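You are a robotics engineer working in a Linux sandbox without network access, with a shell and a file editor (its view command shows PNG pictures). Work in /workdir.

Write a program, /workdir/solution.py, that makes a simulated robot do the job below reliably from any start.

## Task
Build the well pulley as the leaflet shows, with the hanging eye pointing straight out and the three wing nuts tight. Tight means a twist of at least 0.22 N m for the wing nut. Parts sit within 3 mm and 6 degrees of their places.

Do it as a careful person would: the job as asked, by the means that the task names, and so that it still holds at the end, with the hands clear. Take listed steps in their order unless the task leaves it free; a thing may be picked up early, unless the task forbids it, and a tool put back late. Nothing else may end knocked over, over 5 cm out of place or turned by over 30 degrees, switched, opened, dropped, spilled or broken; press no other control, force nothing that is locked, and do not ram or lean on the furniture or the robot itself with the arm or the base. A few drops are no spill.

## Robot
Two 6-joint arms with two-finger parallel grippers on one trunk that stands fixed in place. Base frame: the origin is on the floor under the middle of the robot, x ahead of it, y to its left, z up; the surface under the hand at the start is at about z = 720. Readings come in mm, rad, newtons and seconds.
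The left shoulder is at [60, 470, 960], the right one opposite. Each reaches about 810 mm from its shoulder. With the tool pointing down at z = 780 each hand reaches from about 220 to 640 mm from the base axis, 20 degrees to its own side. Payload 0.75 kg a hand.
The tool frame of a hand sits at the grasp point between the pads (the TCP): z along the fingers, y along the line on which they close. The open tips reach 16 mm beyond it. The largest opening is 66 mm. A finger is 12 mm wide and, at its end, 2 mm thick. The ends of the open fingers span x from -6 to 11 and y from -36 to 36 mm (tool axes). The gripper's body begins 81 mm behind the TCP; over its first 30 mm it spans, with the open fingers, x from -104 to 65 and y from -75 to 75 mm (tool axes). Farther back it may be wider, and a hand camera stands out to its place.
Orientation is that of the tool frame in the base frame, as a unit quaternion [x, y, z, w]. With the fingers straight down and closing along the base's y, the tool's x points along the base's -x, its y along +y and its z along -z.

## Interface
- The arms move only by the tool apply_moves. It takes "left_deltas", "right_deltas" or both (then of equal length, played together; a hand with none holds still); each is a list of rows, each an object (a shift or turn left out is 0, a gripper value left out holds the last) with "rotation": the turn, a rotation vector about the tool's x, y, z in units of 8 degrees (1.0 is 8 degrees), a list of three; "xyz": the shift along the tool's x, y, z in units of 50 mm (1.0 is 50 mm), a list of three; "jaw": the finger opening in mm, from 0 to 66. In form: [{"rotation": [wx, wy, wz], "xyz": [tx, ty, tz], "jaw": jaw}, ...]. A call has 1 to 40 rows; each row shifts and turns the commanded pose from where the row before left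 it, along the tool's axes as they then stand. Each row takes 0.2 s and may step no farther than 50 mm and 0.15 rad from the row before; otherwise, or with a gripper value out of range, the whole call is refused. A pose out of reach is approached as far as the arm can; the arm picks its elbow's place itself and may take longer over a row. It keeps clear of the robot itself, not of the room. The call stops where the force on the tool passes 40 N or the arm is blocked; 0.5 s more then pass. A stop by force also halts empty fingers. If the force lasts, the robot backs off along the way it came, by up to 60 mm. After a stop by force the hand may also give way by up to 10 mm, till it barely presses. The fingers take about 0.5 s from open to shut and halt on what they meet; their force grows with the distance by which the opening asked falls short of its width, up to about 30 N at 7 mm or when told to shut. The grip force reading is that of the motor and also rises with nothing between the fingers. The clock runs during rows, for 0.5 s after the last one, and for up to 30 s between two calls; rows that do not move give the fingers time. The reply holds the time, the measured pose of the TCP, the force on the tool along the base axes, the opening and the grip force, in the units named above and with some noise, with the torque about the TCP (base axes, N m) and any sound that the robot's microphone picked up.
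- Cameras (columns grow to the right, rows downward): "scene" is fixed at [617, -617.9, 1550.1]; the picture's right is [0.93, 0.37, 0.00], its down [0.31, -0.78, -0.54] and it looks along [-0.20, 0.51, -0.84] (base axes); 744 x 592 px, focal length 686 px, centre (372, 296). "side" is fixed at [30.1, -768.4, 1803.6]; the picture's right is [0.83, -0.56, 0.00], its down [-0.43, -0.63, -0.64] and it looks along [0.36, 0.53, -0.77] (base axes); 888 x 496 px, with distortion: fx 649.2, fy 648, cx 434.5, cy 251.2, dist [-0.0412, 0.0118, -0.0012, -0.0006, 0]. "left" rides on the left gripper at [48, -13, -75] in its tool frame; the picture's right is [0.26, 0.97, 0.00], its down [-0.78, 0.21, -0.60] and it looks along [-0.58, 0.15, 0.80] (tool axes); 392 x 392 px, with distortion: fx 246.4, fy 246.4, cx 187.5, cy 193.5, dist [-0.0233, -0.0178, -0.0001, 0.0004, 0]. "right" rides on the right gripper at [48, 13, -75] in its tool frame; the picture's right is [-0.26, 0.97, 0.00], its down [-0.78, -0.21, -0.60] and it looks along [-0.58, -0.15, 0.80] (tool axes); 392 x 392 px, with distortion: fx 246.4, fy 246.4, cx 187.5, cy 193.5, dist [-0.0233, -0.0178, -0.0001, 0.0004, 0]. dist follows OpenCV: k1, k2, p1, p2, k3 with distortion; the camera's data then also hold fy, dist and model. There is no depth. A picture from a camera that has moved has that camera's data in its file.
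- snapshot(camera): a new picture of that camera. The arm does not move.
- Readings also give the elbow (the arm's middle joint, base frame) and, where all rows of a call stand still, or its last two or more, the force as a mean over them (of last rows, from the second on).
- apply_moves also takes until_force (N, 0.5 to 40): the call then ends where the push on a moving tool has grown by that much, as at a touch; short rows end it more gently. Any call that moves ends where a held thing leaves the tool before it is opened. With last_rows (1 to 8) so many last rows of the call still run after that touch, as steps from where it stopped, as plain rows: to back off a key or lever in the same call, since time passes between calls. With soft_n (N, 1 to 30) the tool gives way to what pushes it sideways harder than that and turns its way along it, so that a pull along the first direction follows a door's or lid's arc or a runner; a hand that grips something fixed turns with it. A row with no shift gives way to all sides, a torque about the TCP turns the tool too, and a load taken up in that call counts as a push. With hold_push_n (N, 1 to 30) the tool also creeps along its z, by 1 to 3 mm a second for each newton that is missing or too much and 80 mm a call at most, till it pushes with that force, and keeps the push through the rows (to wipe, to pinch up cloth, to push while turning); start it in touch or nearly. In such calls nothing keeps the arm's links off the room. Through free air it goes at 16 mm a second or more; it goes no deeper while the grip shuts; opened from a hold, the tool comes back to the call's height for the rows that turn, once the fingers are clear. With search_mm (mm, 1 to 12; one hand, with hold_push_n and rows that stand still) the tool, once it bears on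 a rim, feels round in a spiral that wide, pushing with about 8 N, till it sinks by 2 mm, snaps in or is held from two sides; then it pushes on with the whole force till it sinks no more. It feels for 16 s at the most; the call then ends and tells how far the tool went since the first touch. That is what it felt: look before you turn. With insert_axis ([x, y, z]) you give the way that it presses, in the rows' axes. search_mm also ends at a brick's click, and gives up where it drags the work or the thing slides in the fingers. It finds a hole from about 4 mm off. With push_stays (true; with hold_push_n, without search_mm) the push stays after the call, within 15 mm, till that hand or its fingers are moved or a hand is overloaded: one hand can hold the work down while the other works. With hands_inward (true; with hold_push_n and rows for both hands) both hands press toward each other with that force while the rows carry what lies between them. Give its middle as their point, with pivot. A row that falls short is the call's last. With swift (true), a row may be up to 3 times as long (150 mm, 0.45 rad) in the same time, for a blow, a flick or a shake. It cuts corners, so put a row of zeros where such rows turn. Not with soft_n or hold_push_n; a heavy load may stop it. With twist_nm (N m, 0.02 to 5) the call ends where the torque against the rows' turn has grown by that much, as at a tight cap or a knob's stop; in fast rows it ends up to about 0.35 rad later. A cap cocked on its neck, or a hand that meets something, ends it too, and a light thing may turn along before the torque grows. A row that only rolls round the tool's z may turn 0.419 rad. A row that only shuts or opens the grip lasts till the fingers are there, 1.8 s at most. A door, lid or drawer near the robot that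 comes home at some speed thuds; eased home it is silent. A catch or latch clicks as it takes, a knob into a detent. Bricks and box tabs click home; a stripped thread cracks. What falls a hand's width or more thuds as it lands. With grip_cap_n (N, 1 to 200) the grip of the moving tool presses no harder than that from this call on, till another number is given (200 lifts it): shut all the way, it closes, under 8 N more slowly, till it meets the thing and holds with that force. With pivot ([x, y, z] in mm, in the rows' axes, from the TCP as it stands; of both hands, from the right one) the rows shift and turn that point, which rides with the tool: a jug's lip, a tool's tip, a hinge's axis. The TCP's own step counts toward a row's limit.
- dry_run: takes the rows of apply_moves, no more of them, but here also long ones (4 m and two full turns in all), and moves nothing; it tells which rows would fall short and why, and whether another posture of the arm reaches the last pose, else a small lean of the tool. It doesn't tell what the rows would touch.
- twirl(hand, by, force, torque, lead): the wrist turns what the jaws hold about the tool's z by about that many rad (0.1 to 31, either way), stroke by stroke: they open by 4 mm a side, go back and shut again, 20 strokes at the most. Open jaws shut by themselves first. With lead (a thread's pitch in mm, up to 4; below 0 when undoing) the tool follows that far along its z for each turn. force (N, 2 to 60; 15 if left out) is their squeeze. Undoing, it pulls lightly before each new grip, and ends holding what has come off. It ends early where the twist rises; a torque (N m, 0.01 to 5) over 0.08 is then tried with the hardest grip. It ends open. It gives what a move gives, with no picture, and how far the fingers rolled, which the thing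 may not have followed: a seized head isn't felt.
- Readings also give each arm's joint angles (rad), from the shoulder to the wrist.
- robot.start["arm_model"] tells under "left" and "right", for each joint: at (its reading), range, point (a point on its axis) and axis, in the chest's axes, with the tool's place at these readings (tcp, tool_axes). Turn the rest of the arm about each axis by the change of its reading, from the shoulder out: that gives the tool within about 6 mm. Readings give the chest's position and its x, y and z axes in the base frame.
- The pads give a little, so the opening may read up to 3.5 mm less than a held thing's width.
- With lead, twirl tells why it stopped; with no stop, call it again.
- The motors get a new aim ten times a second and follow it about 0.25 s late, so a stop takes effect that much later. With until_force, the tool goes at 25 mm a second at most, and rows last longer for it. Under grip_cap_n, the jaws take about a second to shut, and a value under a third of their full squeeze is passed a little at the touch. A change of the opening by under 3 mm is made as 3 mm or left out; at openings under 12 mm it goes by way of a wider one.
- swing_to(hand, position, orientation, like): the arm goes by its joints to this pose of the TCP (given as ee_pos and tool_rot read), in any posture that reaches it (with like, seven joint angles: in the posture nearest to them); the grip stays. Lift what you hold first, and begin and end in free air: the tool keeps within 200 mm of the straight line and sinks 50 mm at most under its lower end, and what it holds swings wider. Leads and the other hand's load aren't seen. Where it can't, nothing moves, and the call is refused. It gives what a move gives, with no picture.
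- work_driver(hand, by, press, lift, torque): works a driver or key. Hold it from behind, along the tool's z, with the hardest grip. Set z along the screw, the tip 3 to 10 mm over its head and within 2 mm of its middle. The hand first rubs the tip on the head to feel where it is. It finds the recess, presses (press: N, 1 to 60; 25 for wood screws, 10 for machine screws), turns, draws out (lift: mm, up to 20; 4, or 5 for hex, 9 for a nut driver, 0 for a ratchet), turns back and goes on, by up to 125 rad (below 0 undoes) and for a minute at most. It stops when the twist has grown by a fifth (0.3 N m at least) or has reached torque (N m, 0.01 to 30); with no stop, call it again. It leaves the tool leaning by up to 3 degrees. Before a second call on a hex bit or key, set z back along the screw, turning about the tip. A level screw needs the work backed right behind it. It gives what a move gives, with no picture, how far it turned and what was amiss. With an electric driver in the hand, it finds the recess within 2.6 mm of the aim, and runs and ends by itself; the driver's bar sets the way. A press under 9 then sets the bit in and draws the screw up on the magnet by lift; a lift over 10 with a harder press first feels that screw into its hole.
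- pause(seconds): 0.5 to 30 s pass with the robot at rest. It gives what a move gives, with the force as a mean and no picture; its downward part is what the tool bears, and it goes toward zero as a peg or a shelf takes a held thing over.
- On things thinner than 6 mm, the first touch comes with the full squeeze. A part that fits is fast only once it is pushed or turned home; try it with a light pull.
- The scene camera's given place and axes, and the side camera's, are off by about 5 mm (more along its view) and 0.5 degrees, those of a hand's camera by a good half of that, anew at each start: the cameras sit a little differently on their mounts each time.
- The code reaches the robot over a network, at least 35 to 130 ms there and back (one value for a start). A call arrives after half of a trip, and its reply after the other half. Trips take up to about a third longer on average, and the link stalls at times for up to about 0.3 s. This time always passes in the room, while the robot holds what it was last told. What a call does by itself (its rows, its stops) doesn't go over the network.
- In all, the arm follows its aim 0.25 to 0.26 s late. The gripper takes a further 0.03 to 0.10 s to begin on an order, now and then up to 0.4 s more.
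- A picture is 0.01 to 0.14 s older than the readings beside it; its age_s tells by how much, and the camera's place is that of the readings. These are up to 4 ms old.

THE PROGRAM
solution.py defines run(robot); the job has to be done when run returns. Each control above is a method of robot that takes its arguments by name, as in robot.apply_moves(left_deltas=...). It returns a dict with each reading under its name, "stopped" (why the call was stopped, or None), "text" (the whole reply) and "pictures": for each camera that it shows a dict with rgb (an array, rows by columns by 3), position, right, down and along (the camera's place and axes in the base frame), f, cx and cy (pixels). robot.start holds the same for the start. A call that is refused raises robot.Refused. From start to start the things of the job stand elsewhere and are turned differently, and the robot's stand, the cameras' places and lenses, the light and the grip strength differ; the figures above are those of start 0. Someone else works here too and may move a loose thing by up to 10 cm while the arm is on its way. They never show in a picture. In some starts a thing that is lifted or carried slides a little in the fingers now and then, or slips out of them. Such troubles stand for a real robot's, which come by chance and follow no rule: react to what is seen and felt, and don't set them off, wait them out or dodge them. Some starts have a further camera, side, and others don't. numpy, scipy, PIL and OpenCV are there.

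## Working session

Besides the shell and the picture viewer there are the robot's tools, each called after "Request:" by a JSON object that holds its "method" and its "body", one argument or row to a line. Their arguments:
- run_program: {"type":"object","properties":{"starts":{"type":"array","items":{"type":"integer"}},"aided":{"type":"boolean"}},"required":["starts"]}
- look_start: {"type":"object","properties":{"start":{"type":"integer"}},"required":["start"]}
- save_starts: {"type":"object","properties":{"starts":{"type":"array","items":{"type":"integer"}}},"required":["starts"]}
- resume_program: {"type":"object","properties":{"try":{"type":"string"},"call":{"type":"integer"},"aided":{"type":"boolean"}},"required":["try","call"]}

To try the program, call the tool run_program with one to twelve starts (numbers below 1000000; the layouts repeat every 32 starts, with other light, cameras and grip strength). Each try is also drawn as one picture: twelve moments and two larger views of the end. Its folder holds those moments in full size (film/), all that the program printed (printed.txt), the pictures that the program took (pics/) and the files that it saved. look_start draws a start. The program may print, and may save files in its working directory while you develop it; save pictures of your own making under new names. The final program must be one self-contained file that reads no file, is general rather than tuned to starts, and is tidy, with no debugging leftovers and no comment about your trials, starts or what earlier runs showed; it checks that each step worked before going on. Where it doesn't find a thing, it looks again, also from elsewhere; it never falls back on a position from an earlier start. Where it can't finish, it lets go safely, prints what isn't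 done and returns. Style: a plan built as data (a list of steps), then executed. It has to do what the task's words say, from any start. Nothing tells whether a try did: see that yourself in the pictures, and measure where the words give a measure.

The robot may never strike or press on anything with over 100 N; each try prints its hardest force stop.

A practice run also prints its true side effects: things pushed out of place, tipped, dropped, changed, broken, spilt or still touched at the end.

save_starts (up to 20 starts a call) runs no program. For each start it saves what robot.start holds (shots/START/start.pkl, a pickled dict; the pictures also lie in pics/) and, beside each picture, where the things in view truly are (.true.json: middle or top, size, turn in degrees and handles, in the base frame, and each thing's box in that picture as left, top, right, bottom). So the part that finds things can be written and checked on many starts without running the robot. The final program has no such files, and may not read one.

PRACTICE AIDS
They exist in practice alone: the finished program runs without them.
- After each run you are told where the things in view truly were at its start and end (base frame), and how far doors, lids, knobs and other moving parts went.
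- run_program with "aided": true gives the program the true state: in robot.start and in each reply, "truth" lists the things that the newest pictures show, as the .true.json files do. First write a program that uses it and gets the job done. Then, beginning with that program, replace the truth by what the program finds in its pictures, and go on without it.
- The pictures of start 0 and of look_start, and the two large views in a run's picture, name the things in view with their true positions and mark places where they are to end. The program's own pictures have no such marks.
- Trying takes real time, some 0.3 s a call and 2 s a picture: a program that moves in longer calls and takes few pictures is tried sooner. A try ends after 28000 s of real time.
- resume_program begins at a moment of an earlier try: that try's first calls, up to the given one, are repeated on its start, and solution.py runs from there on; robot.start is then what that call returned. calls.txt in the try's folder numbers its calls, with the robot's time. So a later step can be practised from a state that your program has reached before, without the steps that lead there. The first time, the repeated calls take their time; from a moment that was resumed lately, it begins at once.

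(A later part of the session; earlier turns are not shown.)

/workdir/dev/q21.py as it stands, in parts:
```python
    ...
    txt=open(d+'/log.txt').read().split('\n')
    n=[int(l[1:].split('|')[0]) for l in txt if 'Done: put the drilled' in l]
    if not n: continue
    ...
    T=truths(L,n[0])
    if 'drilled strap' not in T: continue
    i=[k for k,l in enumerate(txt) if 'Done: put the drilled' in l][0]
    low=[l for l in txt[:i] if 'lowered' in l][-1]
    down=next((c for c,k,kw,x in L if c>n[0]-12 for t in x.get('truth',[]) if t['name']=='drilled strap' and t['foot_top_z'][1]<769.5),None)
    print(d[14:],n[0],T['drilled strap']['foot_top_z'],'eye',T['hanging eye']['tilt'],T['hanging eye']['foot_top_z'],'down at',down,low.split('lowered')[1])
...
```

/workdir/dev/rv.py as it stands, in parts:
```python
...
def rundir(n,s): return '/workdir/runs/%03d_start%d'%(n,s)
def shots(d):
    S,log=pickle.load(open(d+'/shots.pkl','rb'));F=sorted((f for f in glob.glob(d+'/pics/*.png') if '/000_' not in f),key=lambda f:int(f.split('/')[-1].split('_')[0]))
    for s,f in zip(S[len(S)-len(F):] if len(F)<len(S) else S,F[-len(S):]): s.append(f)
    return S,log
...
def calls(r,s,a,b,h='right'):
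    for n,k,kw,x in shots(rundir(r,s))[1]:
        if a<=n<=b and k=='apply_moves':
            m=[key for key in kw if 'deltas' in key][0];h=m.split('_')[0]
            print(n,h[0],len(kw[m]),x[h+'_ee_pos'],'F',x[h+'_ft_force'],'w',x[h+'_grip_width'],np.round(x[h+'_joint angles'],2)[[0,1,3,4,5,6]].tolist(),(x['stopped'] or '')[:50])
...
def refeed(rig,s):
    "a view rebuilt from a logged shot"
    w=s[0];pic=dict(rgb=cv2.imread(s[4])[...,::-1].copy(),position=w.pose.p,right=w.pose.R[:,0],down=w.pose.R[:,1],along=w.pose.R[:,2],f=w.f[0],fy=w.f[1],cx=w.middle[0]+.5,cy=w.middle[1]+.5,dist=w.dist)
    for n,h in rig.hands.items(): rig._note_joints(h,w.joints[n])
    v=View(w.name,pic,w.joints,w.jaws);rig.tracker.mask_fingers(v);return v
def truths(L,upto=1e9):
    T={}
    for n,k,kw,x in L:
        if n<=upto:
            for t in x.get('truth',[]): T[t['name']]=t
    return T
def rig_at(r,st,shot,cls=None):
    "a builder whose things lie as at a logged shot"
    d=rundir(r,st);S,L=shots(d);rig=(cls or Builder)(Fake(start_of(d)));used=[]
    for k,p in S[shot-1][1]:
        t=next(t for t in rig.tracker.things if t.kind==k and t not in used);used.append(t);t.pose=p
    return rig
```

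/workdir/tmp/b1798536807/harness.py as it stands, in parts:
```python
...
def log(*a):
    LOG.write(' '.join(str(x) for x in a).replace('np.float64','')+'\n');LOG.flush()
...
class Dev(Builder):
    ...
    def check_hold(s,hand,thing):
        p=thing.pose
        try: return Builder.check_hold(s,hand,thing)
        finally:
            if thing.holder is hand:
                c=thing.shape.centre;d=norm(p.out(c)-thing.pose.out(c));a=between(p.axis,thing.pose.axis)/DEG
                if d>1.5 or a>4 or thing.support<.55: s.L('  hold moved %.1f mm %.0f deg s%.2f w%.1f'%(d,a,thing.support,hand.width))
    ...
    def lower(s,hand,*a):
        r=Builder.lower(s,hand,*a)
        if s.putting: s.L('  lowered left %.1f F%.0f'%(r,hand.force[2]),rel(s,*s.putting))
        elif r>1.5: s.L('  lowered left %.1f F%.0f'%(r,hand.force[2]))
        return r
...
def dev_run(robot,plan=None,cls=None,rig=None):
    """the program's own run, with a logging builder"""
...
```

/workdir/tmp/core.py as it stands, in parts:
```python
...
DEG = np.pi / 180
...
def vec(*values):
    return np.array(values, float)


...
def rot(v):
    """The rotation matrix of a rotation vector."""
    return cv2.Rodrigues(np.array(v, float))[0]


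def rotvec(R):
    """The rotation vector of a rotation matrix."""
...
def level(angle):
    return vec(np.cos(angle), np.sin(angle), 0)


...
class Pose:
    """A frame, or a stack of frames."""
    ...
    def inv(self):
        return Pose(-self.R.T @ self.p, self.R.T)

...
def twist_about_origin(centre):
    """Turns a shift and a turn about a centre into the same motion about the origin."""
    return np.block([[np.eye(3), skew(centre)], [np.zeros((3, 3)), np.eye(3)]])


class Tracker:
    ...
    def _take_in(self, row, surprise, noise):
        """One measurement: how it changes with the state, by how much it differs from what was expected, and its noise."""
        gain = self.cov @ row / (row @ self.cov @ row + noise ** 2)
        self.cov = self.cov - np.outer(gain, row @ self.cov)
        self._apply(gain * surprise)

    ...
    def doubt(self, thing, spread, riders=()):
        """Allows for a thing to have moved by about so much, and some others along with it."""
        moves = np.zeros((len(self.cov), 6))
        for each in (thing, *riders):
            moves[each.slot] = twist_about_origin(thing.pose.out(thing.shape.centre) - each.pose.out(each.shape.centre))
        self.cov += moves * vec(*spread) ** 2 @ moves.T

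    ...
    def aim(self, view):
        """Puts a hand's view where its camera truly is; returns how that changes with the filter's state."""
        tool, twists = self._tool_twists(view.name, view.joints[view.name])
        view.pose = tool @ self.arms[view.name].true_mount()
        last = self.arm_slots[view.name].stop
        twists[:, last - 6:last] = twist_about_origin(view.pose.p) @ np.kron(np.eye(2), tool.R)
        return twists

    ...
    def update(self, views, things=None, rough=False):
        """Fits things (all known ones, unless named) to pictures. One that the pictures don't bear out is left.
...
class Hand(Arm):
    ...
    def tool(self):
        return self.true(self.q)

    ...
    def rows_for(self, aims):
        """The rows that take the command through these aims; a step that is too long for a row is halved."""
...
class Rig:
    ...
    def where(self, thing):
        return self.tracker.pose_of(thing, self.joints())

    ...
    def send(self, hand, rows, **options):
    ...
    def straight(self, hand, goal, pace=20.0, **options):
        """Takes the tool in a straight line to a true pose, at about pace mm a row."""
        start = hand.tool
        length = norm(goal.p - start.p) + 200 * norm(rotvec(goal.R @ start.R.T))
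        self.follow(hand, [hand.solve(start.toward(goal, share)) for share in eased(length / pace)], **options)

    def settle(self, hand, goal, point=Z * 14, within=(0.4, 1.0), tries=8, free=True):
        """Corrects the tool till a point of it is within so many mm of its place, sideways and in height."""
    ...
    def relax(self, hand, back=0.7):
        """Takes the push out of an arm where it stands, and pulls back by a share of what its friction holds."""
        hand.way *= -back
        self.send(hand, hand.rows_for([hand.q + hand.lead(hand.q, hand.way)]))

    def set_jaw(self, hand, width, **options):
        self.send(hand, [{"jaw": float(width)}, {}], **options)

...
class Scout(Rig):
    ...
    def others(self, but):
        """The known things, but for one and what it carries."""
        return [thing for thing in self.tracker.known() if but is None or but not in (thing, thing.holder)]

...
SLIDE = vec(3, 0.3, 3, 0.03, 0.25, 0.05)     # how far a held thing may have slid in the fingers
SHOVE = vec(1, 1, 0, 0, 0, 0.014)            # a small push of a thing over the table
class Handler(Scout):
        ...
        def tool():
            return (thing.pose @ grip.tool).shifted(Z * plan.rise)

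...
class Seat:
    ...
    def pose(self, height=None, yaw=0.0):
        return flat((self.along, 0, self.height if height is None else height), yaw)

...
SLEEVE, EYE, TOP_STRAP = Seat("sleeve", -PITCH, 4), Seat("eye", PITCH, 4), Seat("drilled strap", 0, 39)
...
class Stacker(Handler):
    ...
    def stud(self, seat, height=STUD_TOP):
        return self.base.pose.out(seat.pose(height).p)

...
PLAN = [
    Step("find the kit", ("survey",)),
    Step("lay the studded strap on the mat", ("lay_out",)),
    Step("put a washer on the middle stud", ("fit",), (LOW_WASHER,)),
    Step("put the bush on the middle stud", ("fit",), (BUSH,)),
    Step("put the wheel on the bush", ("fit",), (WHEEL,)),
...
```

```bash
cd /workdir/dev; python - <<'E'
from rv import *
calls(24,97,850,861)
calls(24,97,1028,1042)
calls(24,105,640,647)
calls(24,124,457,464)
E
awk '/Done: point the eye/{f=1} f{print} /Done: tighten/{exit}' ../runs/024_start97/log.txt | cut -c1-220 | tail -14
```

```text
850 l 2 [400.1, -61.6, 777.3] F [1.0, -1.2, 1.1] w 43.8 [0.92, 0.96, 1.06, 0.38, 0.74, 2.22] 
851 l 2 [399.4, -61.0, 772.0] F [-2.9, 4.1, 0.7] w 43.8 [0.92, 0.97, 1.06, 0.38, 0.74, 2.22] 
852 l 2 [399.8, -61.8, 771.8] F [-7.6, 11.5, 1.0] w 43.8 [0.92, 0.97, 1.06, 0.38, 0.74, 2.22] 
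853 l 2 [399.9, -61.8, 771.7] F [-4.8, 8.5, 1.0] w 43.8 [0.92, 0.97, 1.05, 0.38, 0.74, 2.22] 
854 l 2 [400.0, -61.9, 770.2] F [-6.2, 9.1, 1.2] w 43.8 [0.92, 0.97, 1.05, 0.38, 0.73, 2.22] 
855 l 2 [399.9, -62.0, 770.0] F [-2.1, 4.4, 2.2] w 43.8 [0.92, 0.97, 1.06, 0.39, 0.73, 2.22] 
856 l 2 [399.8, -62.0, 770.1] F [-6.4, 10.0, 3.5] w 43.8 [0.92, 0.97, 1.05, 0.39, 0.73, 2.22] 
857 l 2 [399.9, -62.0, 770.0] F [-3.4, 6.3, 4.7] w 43.8 [0.92, 0.97, 1.05, 0.39, 0.73, 2.22] 
858 l 2 [400.0, -62.1, 769.9] F [0.5, 4.4, 8.6] w 43.8 [0.92, 0.97, 1.06, 0.39, 0.73, 2.22] 
859 l 2 [400.0, -64.1, 769.2] F [-2.6, 4.3, 2.3] w 57.9 [0.92, 0.98, 1.06, 0.39, 0.72, 2.21] 
860 l 12 [400.5, -66.3, 815.8] F [-0.2, -1.0, -4.7] w 57.9 [0.92, 0.9, 1.04, 0.36, 0.8, 2.26] 
1028 r 11 [407.9, -146.9, 795.0] F [4.1, 1.9, -3.9] w 23.1 [0.75, 0.66, 1.5, -0.0, 1.01, 1.93] 
1029 r 11 [407.4, -145.2, 796.0] F [2.8, 2.4, -3.8] w 54.1 [0.75, 0.66, 1.5, -0.01, 1.01, -1.96] 
1031 r 2 [407.1, -144.6, 796.3] F [5.9, 5.6, -3.6] w 54.1 [0.75, 0.66, 1.5, -0.0, 1.01, -1.96] 
1032 r 2 [407.7, -145.2, 796.1] F [-6.4, -4.4, 1.4] w 54.1 [0.75, 0.66, 1.49, 0.0, 1.02, -1.96] 
1033 r 2 [407.4, -144.9, 795.7] F [-3.7, -3.1, 2.0] w 54.1 [0.75, 0.66, 1.49, 0.0, 1.02, -1.97] 
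1034 r 11 [408.1, -145.7, 794.4] F [1.1, -1.6, 2.6] w 23.3 [0.75, 0.67, 1.48, 0.0, 1.03, 1.94] 
1035 r 11 [406.8, -144.2, 794.2] F [-6.4, -5.4, 1.5] w 54.3 [0.76, 0.67, 1.48, -0.0, 1.02, -1.96] 
1037 r 2 [407.2, -144.8, 794.0] F [6.3, 6.3, -3.8] w 54.3 [0.75, 0.67, 1.49, -0.0, 1.02, -1.97] 
1038 r 11 [408.4, -148.4, 795.4] F [1.5, 1.6, -3.4] w 23.1 [0.75, 0.66, 1.5, -0.01, 1.02, 1.94] 
1039 r 11 [407.9, -146.5, 796.1] F [5.0, 4.9, -3.1] w 54.2 [0.75, 0.66, 1.5, -0.0, 1.02, -1.96] 
1041 r 2 [406.3, -146.8, 795.0] F [6.4, 5.2, -3.0] w 54.2 [0.75, 0.66, 1.5, -0.0, 1.01, -1.97] 
1042 r 11 [406.9, -148.1, 796.2] F [4.8, 1.7, -3.1] w 23.4 [0.75, 0.65, 1.5, -0.01, 1.02, 1.94] 
640 l 2 [456.6, 38.4, 789.0] F [-9.7, 9.5, -1.0] w 43.9 [0.79, 1.01, 0.83, 0.11, 1.24, -0.91] 
642 l 2 [456.2, 38.4, 785.2] F [-7.5, 7.9, -0.2] w 43.9 [0.79, 1.02, 0.83, 0.11, 1.24, -0.91] 
643 l 2 [456.5, 38.1, 780.1] F [-9.8, 10.1, 0.4] w 43.9 [0.79, 1.03, 0.82, 0.11, 1.24, -0.91] 
644 l 2 [458.2, 36.8, 779.1] F [-11.1, 9.8, 2.9] w 43.9 [0.79, 1.04, 0.81, 0.11, 1.24, -0.91] 
645 l 2 [460.0, 35.6, 780.7] F [-10.3, 10.4, 1.5] w 57.8 [0.79, 1.04, 0.8, 0.11, 1.23, -0.91] 
646 l 12 [461.7, 35.0, 821.4] F [-1.5, 0.8, -3.9] w 57.8 [0.79, 0.99, 0.76, 0.11, 1.32, -0.9] 
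457 l 2 [442.9, -28.0, 782.1] F [-2.8, 0.3, 0.1] w 43.7 [0.87, 1.02, 0.88, 0.19, 0.97, 2.53] 
459 l 2 [442.8, -28.5, 781.2] F [1.4, -2.2, 0.0] w 43.7 [0.87, 1.02, 0.88, 0.19, 0.96, 2.53] 
460 l 2 [442.9, -28.7, 779.5] F [0.9, -1.7, 1.2] w 43.7 [0.87, 1.02, 0.88, 0.19, 0.96, 2.53] 
461 l 2 [442.2, -27.7, 775.0] F [-8.4, 9.2, -0.3] w 43.7 [0.87, 1.03, 0.88, 0.19, 0.96, 2.53] 
462 l 2 [442.2, -27.5, 774.1] F [-7.1, 10.0, 0.5] w 43.7 [0.87, 1.03, 0.88, 0.19, 0.96, 2.53] 
463 l 2 [441.7, -29.0, 774.6] F [-2.5, 2.0, 1.6] w 57.7 [0.87, 1.03, 0.88, 0.2, 0.95, 2.52] 
464 l 12 [444.5, -29.9, 822.9] F [0.4, -0.8, -4.4] w 57.7 [0.86, 0.96, 0.85, 0.19, 1.03, 2.54] 
[1017|207]   nut [ 0.2 -0.1 48.7] y-106 t0.1 s0.46 TRUE[ 406 -141  783] y163 t0 q5 1.94 T0.02 w23.4  base y-87
[1021|208]   nut [ 0.2 -0.1 48.1] y66 t0.1 s0.53 TRUE[ 406 -141  782] y-16 t0 q5 1.94 T0.07 w23.1  base y-87
[1026|209]   nut [ 0.1 -0.1 47.5] y-115 t0.1 s0.53 TRUE[ 406 -141  782] y164 t0 q5 1.94 T0.07 w22.8  base y-87
[1030|210]   nut [ 0.1 -0.1 46.9] y64 t0.1 s0.51 TRUE[ 406 -141  781] y-17 t0 q5 1.93 T0.03 w23.1  base y-87
[1036|211]   nut [ 0.1 -0.1 46.3] y-119 t0.1 s0.53 TRUE[ 406 -141  780] y159 t0 q5 1.94 T-0.03 w23.3  base y-87
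[1040|212]   nut [-0.  -0.1 45.7] y75 t0.1 s0.69 TRUE[ 404 -142  780] y-14 t0 q5 1.94 T0.06 w23.1  base y-88
[1044|213]   nut [-0.1 -0.1 45.1] y-104 t0.1 s0.57 TRUE[ 404 -142  779] y166 t0 q5 1.94 T-0.04 w23.4  base y-89
[1049|214]   nut [-0.1 -0.1 44.5] y74 t0.2 s0.60 TRUE[ 404 -142  779] y-14 t0 q5 1.94 T0.11 w23.8  base y-89
[1051|214]   roll 23 q5 1.03 T0.04 w22.8 stopped in row 28 (right hand): the torque grew by the amount asked; the commanded pose is now the measured one
[1053|215]   nut [-0.1 -0.1 44.1] y-65 t0.1 s0.35 TRUE[ 403 -142  778] y-141 t0 q5 1.03 T0.04 w22.8 st base y-89
[1095|219]   nut [-0.1 -0.1 43.9] y-84 t0.2 s0.35 TRUE[ 404 -139  778] y-178 t0  base y-108
[1095|219]   wrench tilt 1 37/0.03/6/14 37/0.01/11/14 37/0.04/16/14 37/0.07/18/14 40/0.15/18/14 43/0.30/16/15 45/0.28/13/15 49/0.30/13/15 50/0.39/18/15 53/0.36/16/15 55/0.37/15/15 57/0.45/16/15 60/0.36/14/15 62/0.40/14/1
[1096|220]  measure True [-0.8 -0.2 43.7] y-70 t0.1 s0.79 TRUE[ 404 -139  778] y-178 t0
[1096|220] Done: tighten a wing nut over the eye. t1483 cpu100
```

```bash
cd /workdir; sed -n '/^class Thing/,$p' src/p3_vision.py | head -300
```

```text
class Thing:
    """Something in the room. Its pose is kept in the axes of its holder: a hand, another thing or none."""

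    def __init__(self, kind, slot):
        self.kind, self.shape, self.slot = kind, SHAPES[kind], slot
        self.pose = None
        self.holder = None
        self.origin = None     # the pose from which it was last taken
        self.lost_at = None    # where it was last known to be, while it is missing
        self.tries = 0
        self.support = 0.0     # the share of its outline that the last pictures bore out
        self.shown = 0.0       # the length of that outline in pixels
        self.least_support = 0.2 if kind == "nut" else 0.3     # a bright nut has faint edges


@dataclass
class Misfit:
    """How far the edges of a thing lie off in a picture; columns @ states is how that changes with the filter's state."""
    thing: Thing
    edges: Edges
    offsets: np.ndarray
    clarity: np.ndarray
    weights: np.ndarray
    columns: np.ndarray
    states: np.ndarray


def twist_about_origin(centre):
    """Turns a shift and a turn about a centre into the same motion about the origin."""
    return np.block([[np.eye(3), skew(centre)], [np.zeros((3, 3)), np.eye(3)]])


class Tracker:
    """An iterated Kalman filter over the errors of the arms and the poses of the things."""

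    CORRELATION = 25.0     # edge pixels that count as one measurement
    EDGE_NOISE = 0.4
    SWELL = 0.8            # by how many pixels a thing may look too large or too small, as its background has it

    def __init__(self, arms, kinds):
        self.arms = arms
        width = len(Arm.SPREAD)
        self.arm_slots = {name: slice(i * width, (i + 1) * width) for i, name in enumerate(arms)}
        # Blur makes light areas look larger, by an amount of each camera's own.
        self.glow_slots = {name: 2 * width + i for i, name in enumerate(arms)}
        self.glow = dict.fromkeys(arms, 0.0)
        first = 2 * width + 2
        self.things = [Thing(kind, slice(first + 6 * i, first + 6 * i + 6)) for i, kind in enumerate(kinds)]
        self.cov = np.diag(np.r_[Arm.SPREAD, Arm.SPREAD, 0.4, 0.4, np.ones(6 * len(kinds))] ** 2)
        # Over the table, an arm's errors add up to only some millimetres at the fingertips.
        for name, arm in arms.items():
            tool, twists = self._tool_twists(name, arm.inverse(Pose(vec(450, 0.75 * arm.shoulder[1], TABLE + 60), DOWN)))
            for row, noise in zip(twist_about_origin(-tool.p)[:3] @ twists, (2.5, 3.5, 3.5)):
                self._take_in(row, 0.0, noise)

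    def _take_in(self, row, surprise, noise):
        """One measurement: how it changes with the state, by how much it differs from what was expected, and its noise."""
        gain = self.cov @ row / (row @ self.cov @ row + noise ** 2)
        self.cov = self.cov - np.outer(gain, row @ self.cov)
        self._apply(gain * surprise)

    def touch(self, thing, ground, joints, height):
        """Takes in that a thing's foot has come to bear at a height in the axes of another thing."""
        (pose, twists), (frame, others) = (self._thing_twists(each, joints) for each in (thing, ground))
        row = frame.axis @ twist_about_origin(-pose.p)[:3] @ (twists - others)
        self._take_in(row, np.clip(height - frame.into(pose.p)[2], -3, 3), 0.6)

    def known(self):
        return [thing for thing in self.things if thing.pose is not None and getattr(thing.holder, "pose", 0) is not None]

    def pose_of(self, thing, joints):
        holder = thing.holder
        if holder is None:
            return thing.pose
        return (holder.true(joints[holder.name]) if isinstance(holder, Arm) else self.pose_of(holder, joints)) @ thing.pose

    def put(self, thing, pose, spread, holder=None, seen_by=None):
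        """Starts a thing's estimate afresh; spread holds the doubts in its three shifts and three turns.

        A loose thing also shares the errors of the view that it was seen by.
        """
        thing.pose, thing.holder = pose, holder
        shared = np.zeros((6, len(self.cov)))
        if seen_by is not None:
            shared = twist_about_origin(-pose.out(thing.shape.centre)) @ self.aim(seen_by) * (vec(*spread) > 0.002)[:, None]
        self.cov[thing.slot, :] = shared @ self.cov
        self.cov[:, thing.slot] = self.cov[thing.slot, :].T
        self.cov[thing.slot, thing.slot] = shared @ self.cov @ shared.T + np.diag(vec(*spread) ** 2)

    def state(self):
        return ([arm.errors.copy() for arm in self.arms.values()], dict(self.glow), self.cov.copy(),
                [(thing.pose, thing.support, thing.shown) for thing in self.things])

    def restore(self, state):
        errors, glow, cov, fits = state
        self.glow, self.cov = dict(glow), cov.copy()
        for arm, saved in zip(self.arms.values(), errors):
            arm.errors = saved.copy()
        for thing, fit in zip(self.things, fits):
            thing.pose, thing.support, thing.shown = fit

    def doubt(self, thing, spread, riders=()):
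        """Allows for a thing to have moved by about so much, and some others along with it."""
        moves = np.zeros((len(self.cov), 6))
        for each in (thing, *riders):
            moves[each.slot] = twist_about_origin(thing.pose.out(thing.shape.centre) - each.pose.out(each.shape.centre))
        self.cov += moves * vec(*spread) ** 2 @ moves.T

    def arm_moved(self, name, travel):
        """What was learnt about the arm's error at one place fades with the way that it has gone (mm)."""
        keep = np.exp(-travel / 80)
        first = self.arm_slots[name].start
        rest = slice(first + Arm.REST.start, first + Arm.REST.stop)
        self.arms[name].errors[Arm.REST] *= keep
        self.cov[rest, :] *= keep
        self.cov[:, rest] *= keep
        self.cov[rest, rest] += np.diag(Arm.SPREAD[Arm.REST] ** 2) * (1 - keep * keep)

    def _tool_twists(self, name, q):
        tool, columns = self.arms[name].true(q, twists=True)
        twists = np.zeros((6, len(self.cov)))
        first = self.arm_slots[name].start
        twists[:, first:first + columns.shape[1]] = twist_about_origin(tool.p) @ columns
        return tool, twists

    def aim(self, view):
        """Puts a hand's view where its camera truly is; returns how that changes with the filter's state."""
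        tool, twists = self._tool_twists(view.name, view.joints[view.name])
        view.pose = tool @ self.arms[view.name].true_mount()
        last = self.arm_slots[view.name].stop
        twists[:, last - 6:last] = twist_about_origin(view.pose.p) @ np.kron(np.eye(2), tool.R)
        return twists

    def _thing_twists(self, thing, joints):
        holder = thing.holder
        if holder is None:
            frame, twists = flat(Z * 0), np.zeros((6, len(self.cov)))
        elif isinstance(holder, Arm):
            frame, twists = self._tool_twists(holder.name, joints[holder.name])
        else:
            frame, twists = self._thing_twists(holder, joints)
        pose = frame @ thing.pose
        twists[:, thing.slot] = twist_about_origin(pose.out(thing.shape.centre)) @ np.kron(np.eye(2), frame.R)
        return pose, twists

    def _apply(self, change):
        for name, arm in self.arms.items():
            arm.errors += change[self.arm_slots[name]]
            self.glow[name] += change[self.glow_slots[name]]
        for thing in self.known():
            twist = change[thing.slot]
            thing.pose = thing.pose.turned(rot(twist[3:]), thing.pose.out(thing.shape.centre)).shifted(twist[:3])

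    def fingers(self, name, view):
        tool = self.arms[name].true(view.joints[name])
        return [(shape, tool.shifted(tool.R[:, 1] * side * view.jaws[name] / 2)) for side, shape in FINGERS.items()]

    def mask_fingers(self, view):
        self.aim(view)
        covered = np.zeros_like(view.free)
        for shape, pose in self.fingers(view.name, view):
            for solid in shape.solids:
                points = np.linspace(solid[:, None], solid[None], 9).reshape(-1, 3)
                points = pose.out(points)
                points = points[view.pose.into(points)[:, 2] > 4]
                if len(points):
                    outline = cv2.convexHull(np.clip(view.pixels(points), -3000, 3000).astype(np.int32))
                    cv2.fillConvexPoly(covered, outline, 1)
        dark = cv2.morphologyEx((view.colour[..., 0] < 1.05).astype(np.uint8), cv2.MORPH_OPEN, np.ones((3, 3)))
        covered |= cv2.dilate(covered, np.ones((11, 11))) & dark
        view.free &= 1 - cv2.dilate(covered, np.ones((5, 5)))

    def hiders(self, view, but=None):
        pairs = [(thing.shape, self.pose_of(thing, view.joints)) for thing in self.known() if thing is not but]
        return pairs + [pair for name in self.arms if name != view.name for pair in self.fingers(name, view)]

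    def _outlines(self, views, things):
        """For each view and thing: the edges, and how they move with the filter's state."""
        found = []
        for view in views:
            camera = self.aim(view)
            hiders = self.hiders(view)
            own = {id(thing): i for i, thing in enumerate(self.known())}
            for thing in things:
                pose, twists = self._thing_twists(thing, view.joints)
                centre = view.pose.into(pose.out(thing.shape.centre))
                if norm(centre) - thing.shape.radius > 380 or centre[2] + thing.shape.radius < 0.6 * norm(centre):
                    continue
                others = [pair for i, pair in enumerate(hiders) if i != own[id(thing)]]
                edges = edges_in(view, thing.shape, pose, others)
                if edges.weights.sum() > 25:
                    found.append((view, thing, edges, twists - camera))
        return found

    @staticmethod
    def _pixel_twists(edges):
        """How each edge point moves in the picture with a motion about the origin: n x 2 x 6."""
        return np.concatenate([edges.gradients, cross(edges.points[:, None], edges.gradients)], axis=2)

    def _search(self, outlines):
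        """The change of state that lays the outlines best on edges, along the three most doubtful directions."""
        values, vectors = np.linalg.eigh(self.cov)
        root = vectors * np.sqrt(np.maximum(values, 0))
        picked = [np.arange(len(edges.points))[::1 + len(edges.points) // 90] for _, _, edges, _ in outlines]
        moves = [self._pixel_twists(edges)[i] @ (twists @ root) for (_, _, edges, twists), i in zip(outlines, picked)]
        across = np.vstack([np.einsum("ni,nik->nk", edges.normals[i], move)
                            for (_, _, edges, _), i, move in zip(outlines, picked, moves)])
        squares, directions = np.linalg.eigh(across.T @ across / len(across))
        sizes, directions = np.sqrt(np.abs(squares[::-1])), directions.T[::-1]
        if sizes[0] < 0.9:
            return np.zeros(len(root)), sizes[0]
        counts = np.clip(np.ceil(sizes[:3] * 2.8 / 1.2), 0, (16, 14, 6)).astype(int)
        grid = np.stack(np.meshgrid(*[np.linspace(-2.8, 2.8, 2 * n + 1) * (n > 0) for n in counts]), -1).reshape(-1, 3)
        grid = grid[norm(grid, axis=1) < 3.3]
        scores = np.zeros(len(grid))
        for (view, _, edges, _), i, move in zip(outlines, picked, moves):
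            pixels = edges.pixels[i] + np.einsum("nik,gk->gni", move @ directions[:3].T, grid)
            scores += view.edge_support(pixels, edges.normals[i]).mean(1) * np.sqrt(edges.weights.sum())
        best = grid[np.argmax(scores * np.exp(-0.01 * (grid ** 2).sum(1)))]
        return root @ (best @ directions[:3]), sizes[0]

    def _measure(self, outlines, reach):
        """The misfits of outlines against the edges within so many pixels of them."""
        rows = []
        for view, thing, edges, twists in outlines:
            if reach > 8:
                offsets, clarity, lighter = view.wood_edges(edges.pixels, edges.normals, reach)
                clarity *= edges.outer
            else:
                offsets, clarity, lighter = view.nearest_edges(edges.pixels, edges.normals, reach)
            weights = edges.weights / self.CORRELATION / self.EDGE_NOISE ** 2
            pairs = cKDTree(edges.pixels).query_pairs(3.5, output_type="ndarray")
            apart = np.abs(((edges.pixels[pairs[:, 0]] - edges.pixels[pairs[:, 1]]) * edges.normals[pairs[:, 0]]).sum(1))
            weights[np.unique(pairs[apart > 1.2])] *= 0.25
            glow = -np.clip(lighter / 0.12, -1, 1)
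            columns = np.c_[np.einsum("ni,nik->nk", edges.normals, self._pixel_twists(edges)), glow]
            states = np.vstack([twists, np.eye(1, len(self.cov), self.glow_slots[view.name])])
            rows.append(Misfit(thing, edges, offsets - glow * self.glow[view.name], clarity, weights, columns, states))
        return rows

    def update(self, views, things=None, rough=False):
        """Fits things (all known ones, unless named) to pictures. One that the pictures don't bear out is left.

        A rough fit, of the boards alone, may begin far off and goes by their colour at first.
        """
        things = [thing for thing in (self.known() if things is None else things) if thing.kind != "leaflet"]
        for thing in things:
            thing.support = thing.shown = 0.0
        while things:
            saved = self.state()
            self.cov = self._fit(views, things, rough)
            doubted = [thing for thing in things if thing.shown > 0 and thing.support < thing.least_support]
            if not doubted:
                break
            verdicts = [(thing.support, thing.shown) for thing in doubted]
            self.restore(saved)
            for thing, verdict in zip(doubted, verdicts):
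                thing.support, thing.shown = verdict
            things = [thing for thing in things if thing not in doubted]
        for view in views:
            self.aim(view)

    def _fit(self, views, things, rough):
        outlines = self._outlines(views, things)
        if not outlines:
            return self.cov
        total, doubt = (np.zeros(len(self.cov)), 5) if rough else self._search(outlines)
        self._apply(total)
        for reach in [45, 30, 20, 12] * rough + [8, 6] * bool(doubt > 6) + [5, 4] * bool(doubt > 2) + [3, 2, 2]:
            rows = self._measure(self._outlines(views, things), reach)
            change, misses = np.zeros(len(total)), [row.offsets for row in rows]
            for _ in range(4):
                information, pull, swells = np.zeros_like(self.cov), np.zeros(len(total)), []
                for row, miss in zip(rows, misses):
                    trust = row.weights * row.clarity / (1 + (miss / (0.4 * reach)) ** 2) ** 2 * (2 / reach) ** 2
                    outer = trust * row.edges.outer
                    swells.append(outer / (outer.sum() + self.SWELL ** -2))
                    weighted = row.columns.T * trust - np.outer(outer @ row.columns, swells[-1])
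                    information += row.states.T @ (weighted @ row.columns) @ row.states
                    pull += row.states.T @ (weighted @ row.offsets)
                cov = np.linalg.solve(np.eye(len(total)) + self.cov @ information, self.cov)
                change = cov @ (pull + information @ total) - total
                misses = [row.offsets - row.columns @ (row.states @ change) for row in rows]
                misses = [miss - row.edges.outer * (swell @ miss) for row, miss, swell in zip(rows, misses, swells)]
            self._apply(change)
            total = total + change
        for thing in things:
            fits = [(row.edges.weights, row.clarity * (np.abs(miss) < 1.2)) for row, miss in zip(rows, misses) if row.thing is thing]
            thing.shown = sum(lengths.sum() for lengths, _ in fits)
            thing.support = sum(lengths @ good for lengths, good in fits) / max(thing.shown, 1)
        return (cov + cov.T) / 2
```

```bash
cd /workdir/dev; cat >> rv.py <<'E'
def rig_full(r,st,shot,cls=None,seats=()):
    "a builder as at a logged shot: arm errors fitted to the logged camera poses, parts on seats held by the base"
    d=rundir(r,st);S,L=shots(d);rig=rig_at(r,st,shot,cls);T=rig.tracker
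    for t in T.things:
        if t.pose is not None: T.put(t,t.pose,(.5,.5,.2,.003,.003,.005))
    for name in rig.hands:
        mine=[s[0] for s in S[:shot] if s[0].name==name][-14:]
        for it in range(3):
            cov=T.cov.copy()
            for w in mine:
                v=copy.copy(w);tw=T.aim(v);rows=twist_about_origin(-v.pose.p)@tw
                for i in range(6):
                    T.aim(v);miss=np.r_[w.pose.p-v.pose.p,rotvec(w.pose.R@v.pose.R.T)]
                    T._take_in(rows[i],miss[i],(1.5,.4*DEG)[i>2])
            if it<2: T.cov=cov
    for seat in seats:
        t=min((t for t in rig.all(seat.kind) if t.holder is None and t.pose is not None),key=lambda t:norm(t.pose.p-rig.stud(seat,seat.height)))
        T.put(t,rig.base.pose.inv()@t.pose,SEATED/2,rig.base);rig.seated[seat]=t
    return rig,S,L
STACK=[LOW_WASHER,BUSH,WHEEL,HIGH_WASHER,SLEEVE,EYE,TOP_STRAP]
E
cat > q22.py <<'E'
from rv import *
for r,s,shot in ((24,101,253),(24,121,119),(24,96,114),(24,97,173),(24,105,132),(24,124,100),(23,38,None),(23,52,None),(23,35,None),(24,106,None)):
    if shot is None: shot=[int(l.split('|')[1].split(']')[0]) for l in open(rundir(r,s)+'/log.txt') if 'Done: put the drilled' in l][0]
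    out=[]
    for idx in ([shot],[shot+1,shot+2]):
        rig,S,L=rig_full(r,s,idx[-1],seats=STACK)
        views=[refeed(rig,S[i-1]) for i in idx]
        t=rig.seated[TOP_STRAP]
        rig.tracker.doubt(rig.base,1.5*SHOVE)
        rig.tracker.update(views,rig.others(t))
        rig.tracker.put(t,TOP_STRAP.pose(40,round(t.pose.yaw/np.pi)*np.pi),vec(.7,.7,1.5,.01,.012,.01),rig.base)
        rig.tracker.update(views)
        sd=np.sqrt(np.diag(rig.tracker.cov)[t.slot])
        out.append('%s ends %s sd %.2f s%.2f'%(t.pose.p,t.pose.out(np.outer((-75,75),X))[:,2],sd[2],t.support))
    print(s,truths(L,S[shot-1][3])['drilled strap']['foot_top_z'],' | '.join(out))
E
python q22.py
```

```text
101 [766.0, 770.0] [ 0.3  1.  40.3] ends [40.7 39.9] sd 0.38 s0.96 | [ 0.7  0.6 41.3] ends [41.2 41.5] sd 0.39 s0.74
121 [766.0, 770.0] [ 0.5  0.7 39.9] ends [40.4 39.3] sd 0.56 s0.99 | [ 0.5  0.5 41.3] ends [41.7 40.9] sd 0.45 s0.93
96 [766.0, 770.0] [ 0.7  1.  41.1] ends [40.9 41.3] sd 0.31 s0.93 | [ 0.2  0.5 41.2] ends [41.1 41.3] sd 0.43 s0.65
97 [766.0, 770.0] [ 0.2  1.  41.1] ends [41.4 40.8] sd 0.36 s0.98 | [ 0.6  0.7 41.5] ends [41.4 41.7] sd 0.36 s0.74
105 [764.0, 768.0] [-0.5  0.9 39.9] ends [40.1 39.6] sd 0.72 s0.99 | [ 0.3  0.7 40.1] ends [40.  40.2] sd 0.35 s0.80
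124 [764.0, 768.0] [-0.2  0.  39. ] ends [39.6 38.3] sd 0.56 s0.96 | [ 0.  -0.3 39.7] ends [39.8 39.6] sd 0.33 s0.77
38 [764.0, 768.0] [ 0.9  0.1 39.1] ends [39.  39.2] sd 0.31 s0.96 | [ 0.5  0.  39.3] ends [39.4 39.3] sd 0.36 s0.79
52 [764.0, 768.0] [ 0.5  0.7 38.6] ends [39.1 38.2] sd 0.64 s0.99 | [ 0.7  0.4 39.9] ends [40.  39.7] sd 0.35 s0.81
35 [764.0, 771.0] [ 0.2  0.  40.6] ends [41.4 39.7] sd 0.71 s0.99 | [ 0.2  0.1 40.9] ends [41.7 40.1] sd 0.35 s0.65
106 [764.0, 771.0] [ 0.1  0.8 39.7] ends [40.9 38.5] sd 0.56 s0.97 | [ 0.5  0.5 40.8] ends [41.6 40.1] sd 0.35 s0.81
```

```bash
cd /workdir; cat exp/full.py; cat dev/mk.sh; cat > exp/shake.py <<'E'
from harness import *
import harness
class E(Dev):
    def z(s):
        t=[t for t in s.robot.truth if t['name']=='drilled strap'];b=[t for t in s.robot.truth if t['name']=='studded strap']
        return (t[0]['foot_top_z'],(vec(*t[0]['centre'])-b[0]['centre'])[:2]) if t and b else ([0,0],0)
    def jiggle(s,hand,size):
        a=hand.aim.copy()
        pts=[(1,0),(1,0),(-1,0),(-1,0),(-1,0),(0,0),(0,1),(0,1),(0,-1),(0,-1),(0,-1),(.7,.7),(.7,.7),(-.7,-.7),(-.7,-.7),(-.7,.7),(-.7,.7),(.7,-.7),(.7,-.7),(0,0)]
        s.send(hand,hand.rows_for([a+vec(.45*u,0,0,0,1.1*v,0)*DEG*size for u,v in pts])+[{}])
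    def let_go(s,hand,thing):
        if thing.kind=='drilled strap' and s.putting:
            put=s.putting;s.putting=None;rng=np.random.default_rng(1)
            for i in range(14):
                s.check_hold(hand,thing)
                def at(h,aside): return Pose(s.stud(TOP_STRAP,h)+aside,s.base.pose.R@rot(Z*np.pi*round((s.base.pose.inv()@s.where(thing)).yaw/np.pi)))@thing.pose.inv()
                aside=level(rng.uniform(0,6.28))*2
                s.straight(hand,at(46,Z*0),4);s.settle(hand,at(46,aside),thing.pose.p,(.6,1.2),3)
                short=s.lower(hand,at(39,aside),thing.pose.p,3.5,(.25,1.,.3*DEG))
                out=['short %.1f F%.0f'%(short,hand.force[2]),s.z()];z0=hand.tool.p[2]
                if s.z()[0][1]>769.5:
                    for how in ('FL','LF')[i%2]:
                        if how=='F':
                            s.set_jaw(hand,0);s.jiggle(hand,1)
                        else:
                            s.set_jaw(hand,48);s.jiggle(hand,1.4)
                        out+=[how,s.z(),'dz %.1f F%.0f'%(hand.tool.p[2]-z0,hand.force[2])]
                s.L('CYCLE',*out)
                s.relax(hand);s.set_jaw(hand,0);s.tracker.doubt(thing,SLIDE/2);s.tracker.doubt(s.base,SHOVE*2)
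            s.putting=put
        Dev.let_go(s,hand,thing)
def run(robot):
    dev_run(robot,[PLAN[i] for i in (0,1,6,7,8)],E)
E
dev/mk.sh exp/shake.py; head -c 600 solution.py
```

```text
def run(robot): dev_run(robot)
#!/bin/bash
# mk.sh experiment.py : builds a throw-away solution.py that imports the core from a build folder
cd /workdir
B=tmp/b$(date +%s); mkdir -p $B
cat src/p*.py > $B/core.py; cp dev/harness.py $B/
cp $B/core.py tmp/core.py
( echo "import sys; sys.path.insert(0,'/workdir/$B')"; echo "from harness import *"; cat $1 ) > solution.py
python3 -c "import ast;ast.parse(open('solution.py').read())" && python3 solution.py
import sys; sys.path.insert(0,'/workdir/tmp/b1798541915')
from harness import *
from harness import *
import harness
class E(Dev):
    def z(s):
        t=[t for t in s.robot.truth if t['name']=='drilled strap'];b=[t for t in s.robot.truth if t['name']=='studded strap']
        return (t[0]['foot_top_z'],(vec(*t[0]['centre'])-b[0]['centre'])[:2]) if t and b else ([0,0],0)
    def jiggle(s,hand,size):
        a=hand.aim.copy()
        pts=[(1,0),(1,0),(-1,0),(-1,0),(-1,0),(0,0),(0,1),(0,1),(0,-1),(0,-1),(0,-1),(.7,.7),(.7,.7),(-.7,-.7),(-.7,-.7),(-.7,.7),(-.7,.7),(.7,-.7),(.7,-.7),(0,0)]
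      
```

Request:
{"method": "run_program", "body": {
  "starts": [124,106,121,96],
  "aided": true
}}

```text
start 124: the program ran to its end; ended at 812 s after 502 calls; force stops 0; side effects: none; picture: runs/025_start124/film.png
truly, at the start (base frame, mm): studded strap middle [493.0, 11.0, 753.0], turned -85.0 degrees; nylon washer middle [460.0, -240.0, 739.0], turned -90.0 degrees; nylon washer middle [460.0, -298.0, 739.0], turned -90.0 degrees; brass bush middle [363.0, -251.0, 742.0], turned 4.0 degrees; pulley wheel middle [466.0, 264.0, 742.0], turned 55.0 degrees; spacer sleeve middle [531.0, -211.0, 747.0], turned 55.0 degrees; hanging eye middle [577.0, -297.0, 736.0], turned -161.0 degrees; drilled strap middle [470.0, 399.0, 739.0], turned -4.0 degrees; wing nut middle [587.0, -194.0, 726.0], turned 82.0 degrees; wing nut middle [393.0, -240.0, 739.0], turned -90.0 degrees; wing nut middle [375.0, -319.0, 735.0], turned -125.0 degrees; small parts board middle [465.0, -240.0, 732.0], turned -90.0 degrees; rubber work mat middle [493.0, 11.0, 722.0], turned -85.0 degrees; wheel board middle [465.0, 329.0, 729.0], turned -94.0 degrees; leaflet middle [700.0, 40.0, 853.0], turned -90.0 degrees; blue t-shirt middle [513.0, -606.0, 765.0], its own corners (two of the hem, then the upper outer ends) [[613.0, -650.0, 722.0], [580.0, -631.0, 721.0], [610.0, -566.0, 750.0], [610.0, -581.0, 724.0]], the middle of its top edge [455.0, -584.0, 798.0], 12% lying open
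truly, at the end (base frame, mm): studded strap middle [466.0, -30.0, 753.0], turned -91.0 degrees; nylon washer middle [460.0, -240.0, 739.0], turned -90.0 degrees; nylon washer middle [460.0, -298.0, 739.0], turned -90.0 degrees; brass bush middle [363.0, -251.0, 742.0], turned 4.0 degrees; pulley wheel middle [466.0, 264.0, 742.0], turned 55.0 degrees; spacer sleeve middle [467.0, 44.0, 747.0], turned 12.0 degrees; hanging eye middle [470.0, -131.0, 746.0], turned -78.0 degrees; drilled strap middle [466.0, -30.0, 766.0], turned 89.0 degrees; wing nut middle [587.0, -194.0, 726.0], turned 82.0 degrees; wing nut middle [393.0, -240.0, 739.0], turned -90.0 degrees; wing nut middle [375.0, -320.0, 735.0], turned -125.0 degrees; wheel board middle [465.0, 329.0, 729.0], turned -94.0 degrees; small parts board middle [465.0, -240.0, 732.0], turned -90.0 degrees; blue t-shirt middle [513.0, -606.0, 765.0], its own corners (two of the hem, then the upper outer ends) [[613.0, -650.0, 722.0], [580.0, -631.0, 721.0], [610.0, -566.0, 750.0], [610.0, -581.0, 724.0]], the middle of its top edge [455.0, -584.0, 798.0], 12% lying open
calls 502 cpu 46 [] {}

start 106: the program ran to its end; ended at 641 s after 417 calls; force stops 0; side effects: none; picture: runs/025_start106/film.png
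truly, at the start (base frame, mm): studded strap middle [465.0, -75.0, 753.0], turned -90.0 degrees; nylon washer middle [403.0, -340.0, 739.0], turned -93.0 degrees; nylon washer middle [399.0, -398.0, 739.0], turned -93.0 degrees; brass bush middle [505.0, -264.0, 742.0], turned 178.0 degrees; pulley wheel middle [421.0, 189.0, 742.0], turned -95.0 degrees; spacer sleeve middle [467.0, -257.0, 747.0], turned -95.0 degrees; hanging eye middle [502.0, -417.0, 736.0], turned -142.0 degrees; drilled strap middle [430.0, 304.0, 739.0], turned -5.0 degrees; wing nut middle [352.0, -239.0, 728.0], turned 85.0 degrees; wing nut middle [336.0, -336.0, 739.0], turned -93.0 degrees; wing nut middle [426.0, -441.0, 726.0], turned 177.0 degrees; rubber work mat middle [465.0, -75.0, 722.0], turned -90.0 degrees; small parts board middle [408.0, -340.0, 732.0], turned -93.0 degrees; wheel board middle [424.0, 234.0, 729.0], turned -95.0 degrees; leaflet middle [650.0, -60.0, 853.0], turned -90.0 degrees
truly, at the end (base frame, mm): studded strap middle [418.0, -50.0, 753.0], turned -93.0 degrees; nylon washer middle [403.0, -340.0, 739.0], turned -93.0 degrees; nylon washer middle [399.0, -398.0, 739.0], turned -93.0 degrees; brass bush middle [505.0, -264.0, 742.0], turned 178.0 degrees; pulley wheel middle [421.0, 189.0, 742.0], turned -94.0 degrees; spacer sleeve middle [423.0, 24.0, 747.0], turned -22.0 degrees; hanging eye middle [418.0, -151.0, 746.0], turned -81.0 degrees; drilled strap middle [418.0, -49.0, 766.0], turned 87.0 degrees; wing nut middle [352.0, -239.0, 728.0], turned 85.0 degrees; wing nut middle [336.0, -336.0, 739.0], turned -93.0 degrees; wing nut middle [426.0, -441.0, 726.0], turned 177.0 degrees; small parts board middle [408.0, -340.0, 732.0],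 turned -93.0 degrees; wheel board middle [424.0, 234.0, 729.0], turned -94.0 degrees; low wooden stool middle [613.0, 550.0, 790.0], turned -93.0 degrees; blue t-shirt middle [464.0, -706.0, 765.0], its own corners (two of the hem, then the upper outer ends) [[563.0, -750.0, 722.0], [530.0, -731.0, 721.0], [560.0, -666.0, 750.0], [561.0, -681.0, 724.0]], the middle of its top edge [405.0, -684.0, 798.0], 12% lying open
calls 417 cpu 46 ['406:the drilled strap has slipped out of the fingers'] {}

start 121: the program ran to its end; ended at 893 s after 563 calls; force stops 0; side effects: none; picture: runs/025_start121/film.png
truly, at the start (base frame, mm): studded strap middle [565.0, 25.0, 753.0], turned -90.0 degrees; nylon washer middle [510.0, -240.0, 739.0], turned -90.0 degrees; nylon washer middle [510.0, -298.0, 739.0], turned -90.0 degrees; brass bush middle [549.0, -191.0, 742.0], turned 146.0 degrees; pulley wheel middle [521.0, 292.0, 742.0], turned -81.0 degrees; spacer sleeve middle [390.0, -215.0, 728.0], turned 77.0 degrees; hanging eye middle [580.0, -269.0, 745.0], turned -90.0 degrees; drilled strap middle [503.0, 405.0, 739.0], turned 9.0 degrees; wing nut middle [443.0, -182.0, 739.0], turned -90.0 degrees; wing nut middle [443.0, -240.0, 739.0], turned -90.0 degrees; wing nut middle [449.0, -286.0, 735.0], turned -2.0 degrees; rubber work mat middle [565.0, 25.0, 722.0], turned -90.0 degrees; small parts board middle [515.0, -240.0, 732.0], turned -90.0 degrees; wheel board middle [514.0, 336.0, 729.0], turned -81.0 degrees; leaflet middle [750.0, 40.0, 853.0], turned -90.0 degrees
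truly, at the end (base frame, mm): studded strap middle [507.0, 25.0, 753.0], turned -85.0 degrees; nylon washer middle [506.0, -241.0, 739.0], turned -90.0 degrees; nylon washer middle [506.0, -299.0, 739.0], turned -90.0 degrees; brass bush middle [545.0, -192.0, 742.0], turned 146.0 degrees; pulley wheel middle [521.0, 292.0, 742.0], turned -81.0 degrees; spacer sleeve middle [500.0, 99.0, 747.0], turned -101.0 degrees; hanging eye middle [519.0, -76.0, 746.0], turned -78.0 degrees; drilled strap middle [507.0, 25.0, 766.0], turned 95.0 degrees; wing nut middle [439.0, -183.0, 739.0], turned -90.0 degrees; wing nut middle [439.0, -241.0, 739.0], turned -90.0 degrees; wing nut middle [445.0, -286.0, 735.0], turned -3.0 degrees; wheel board middle [514.0, 336.0, 729.0], turned -81.0 degrees; small parts board middle [511.0, -241.0, 732.0], turned -90.0 degrees; blue t-shirt middle [563.0, -606.0, 765.0], its own corners (two of the hem, then the upper outer ends) [[663.0, -650.0, 722.0], [630.0, -631.0, 721.0], [660.0, -566.0, 750.0], [660.0, -581.0, 724.0]], the middle of its top edge [505.0, -584.0, 798.0], 12% lying open
calls 563 cpu 50 [] {}

start 96: the program ran to its end; ended at 787 s after 519 calls; force stops 0; side effects: none; picture: runs/025_start96/film.png
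truly, at the start (base frame, mm): studded strap middle [557.0, -27.0, 753.0], turned -89.0 degrees; nylon washer middle [510.0, -290.0, 739.0], turned -90.0 degrees; nylon washer middle [510.0, -348.0, 739.0], turned -90.0 degrees; brass bush middle [422.0, -359.0, 742.0], turned -79.0 degrees; pulley wheel middle [525.0, 200.0, 742.0], turned -145.0 degrees; spacer sleeve middle [440.0, -259.0, 747.0], turned -121.0 degrees; hanging eye middle [580.0, -319.0, 745.0], turned -90.0 degrees; drilled strap middle [507.0, 348.0, 739.0], turned 2.0 degrees; wing nut middle [543.0, -230.0, 735.0], turned 98.0 degrees; wing nut middle [552.0, -397.0, 728.0], turned -124.0 degrees; wing nut middle [426.0, -315.0, 735.0], turned 144.0 degrees; small parts board middle [515.0, -290.0, 732.0], turned -90.0 degrees; rubber work mat middle [557.0, -27.0, 722.0], turned -89.0 degrees; wheel board middle [509.0, 278.0, 729.0], turned -88.0 degrees; leaflet middle [750.0, -10.0, 853.0], turned -90.0 degrees
truly, at the end (base frame, mm): studded strap middle [497.0, -47.0, 753.0], turned -88.0 degrees; nylon washer middle [508.0, -291.0, 739.0], turned -90.0 degrees; nylon washer middle [508.0, -349.0, 739.0], turned -90.0 degrees; brass bush middle [419.0, -360.0, 742.0], turned -80.0 degrees; pulley wheel middle [525.0, 200.0, 742.0], turned -145.0 degrees; spacer sleeve middle [495.0, 26.0, 747.0], turned -54.0 degrees; hanging eye middle [502.0, -149.0, 746.0], turned -85.0 degrees; drilled strap middle [498.0, -48.0, 766.0], turned -88.0 degrees; wing nut middle [541.0, -231.0, 735.0], turned 98.0 degrees; wing nut middle [552.0, -397.0, 728.0], turned -124.0 degrees; wing nut middle [423.0, -315.0, 735.0], turned 143.0 degrees; wheel board middle [509.0, 278.0, 729.0], turned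 -88.0 degrees; small parts board middle [513.0, -291.0, 732.0], turned -90.0 degrees; blue t-shirt middle [564.0, -656.0, 765.0], its own corners (two of the hem, then the upper outer ends) [[663.0, -700.0, 722.0], [630.0, -681.0, 721.0], [660.0, -616.0, 750.0], [661.0, -631.0, 724.0]], the middle of its top edge [505.0, -634.0, 798.0], 12% lying open
calls 519 cpu 45 [] {}
```

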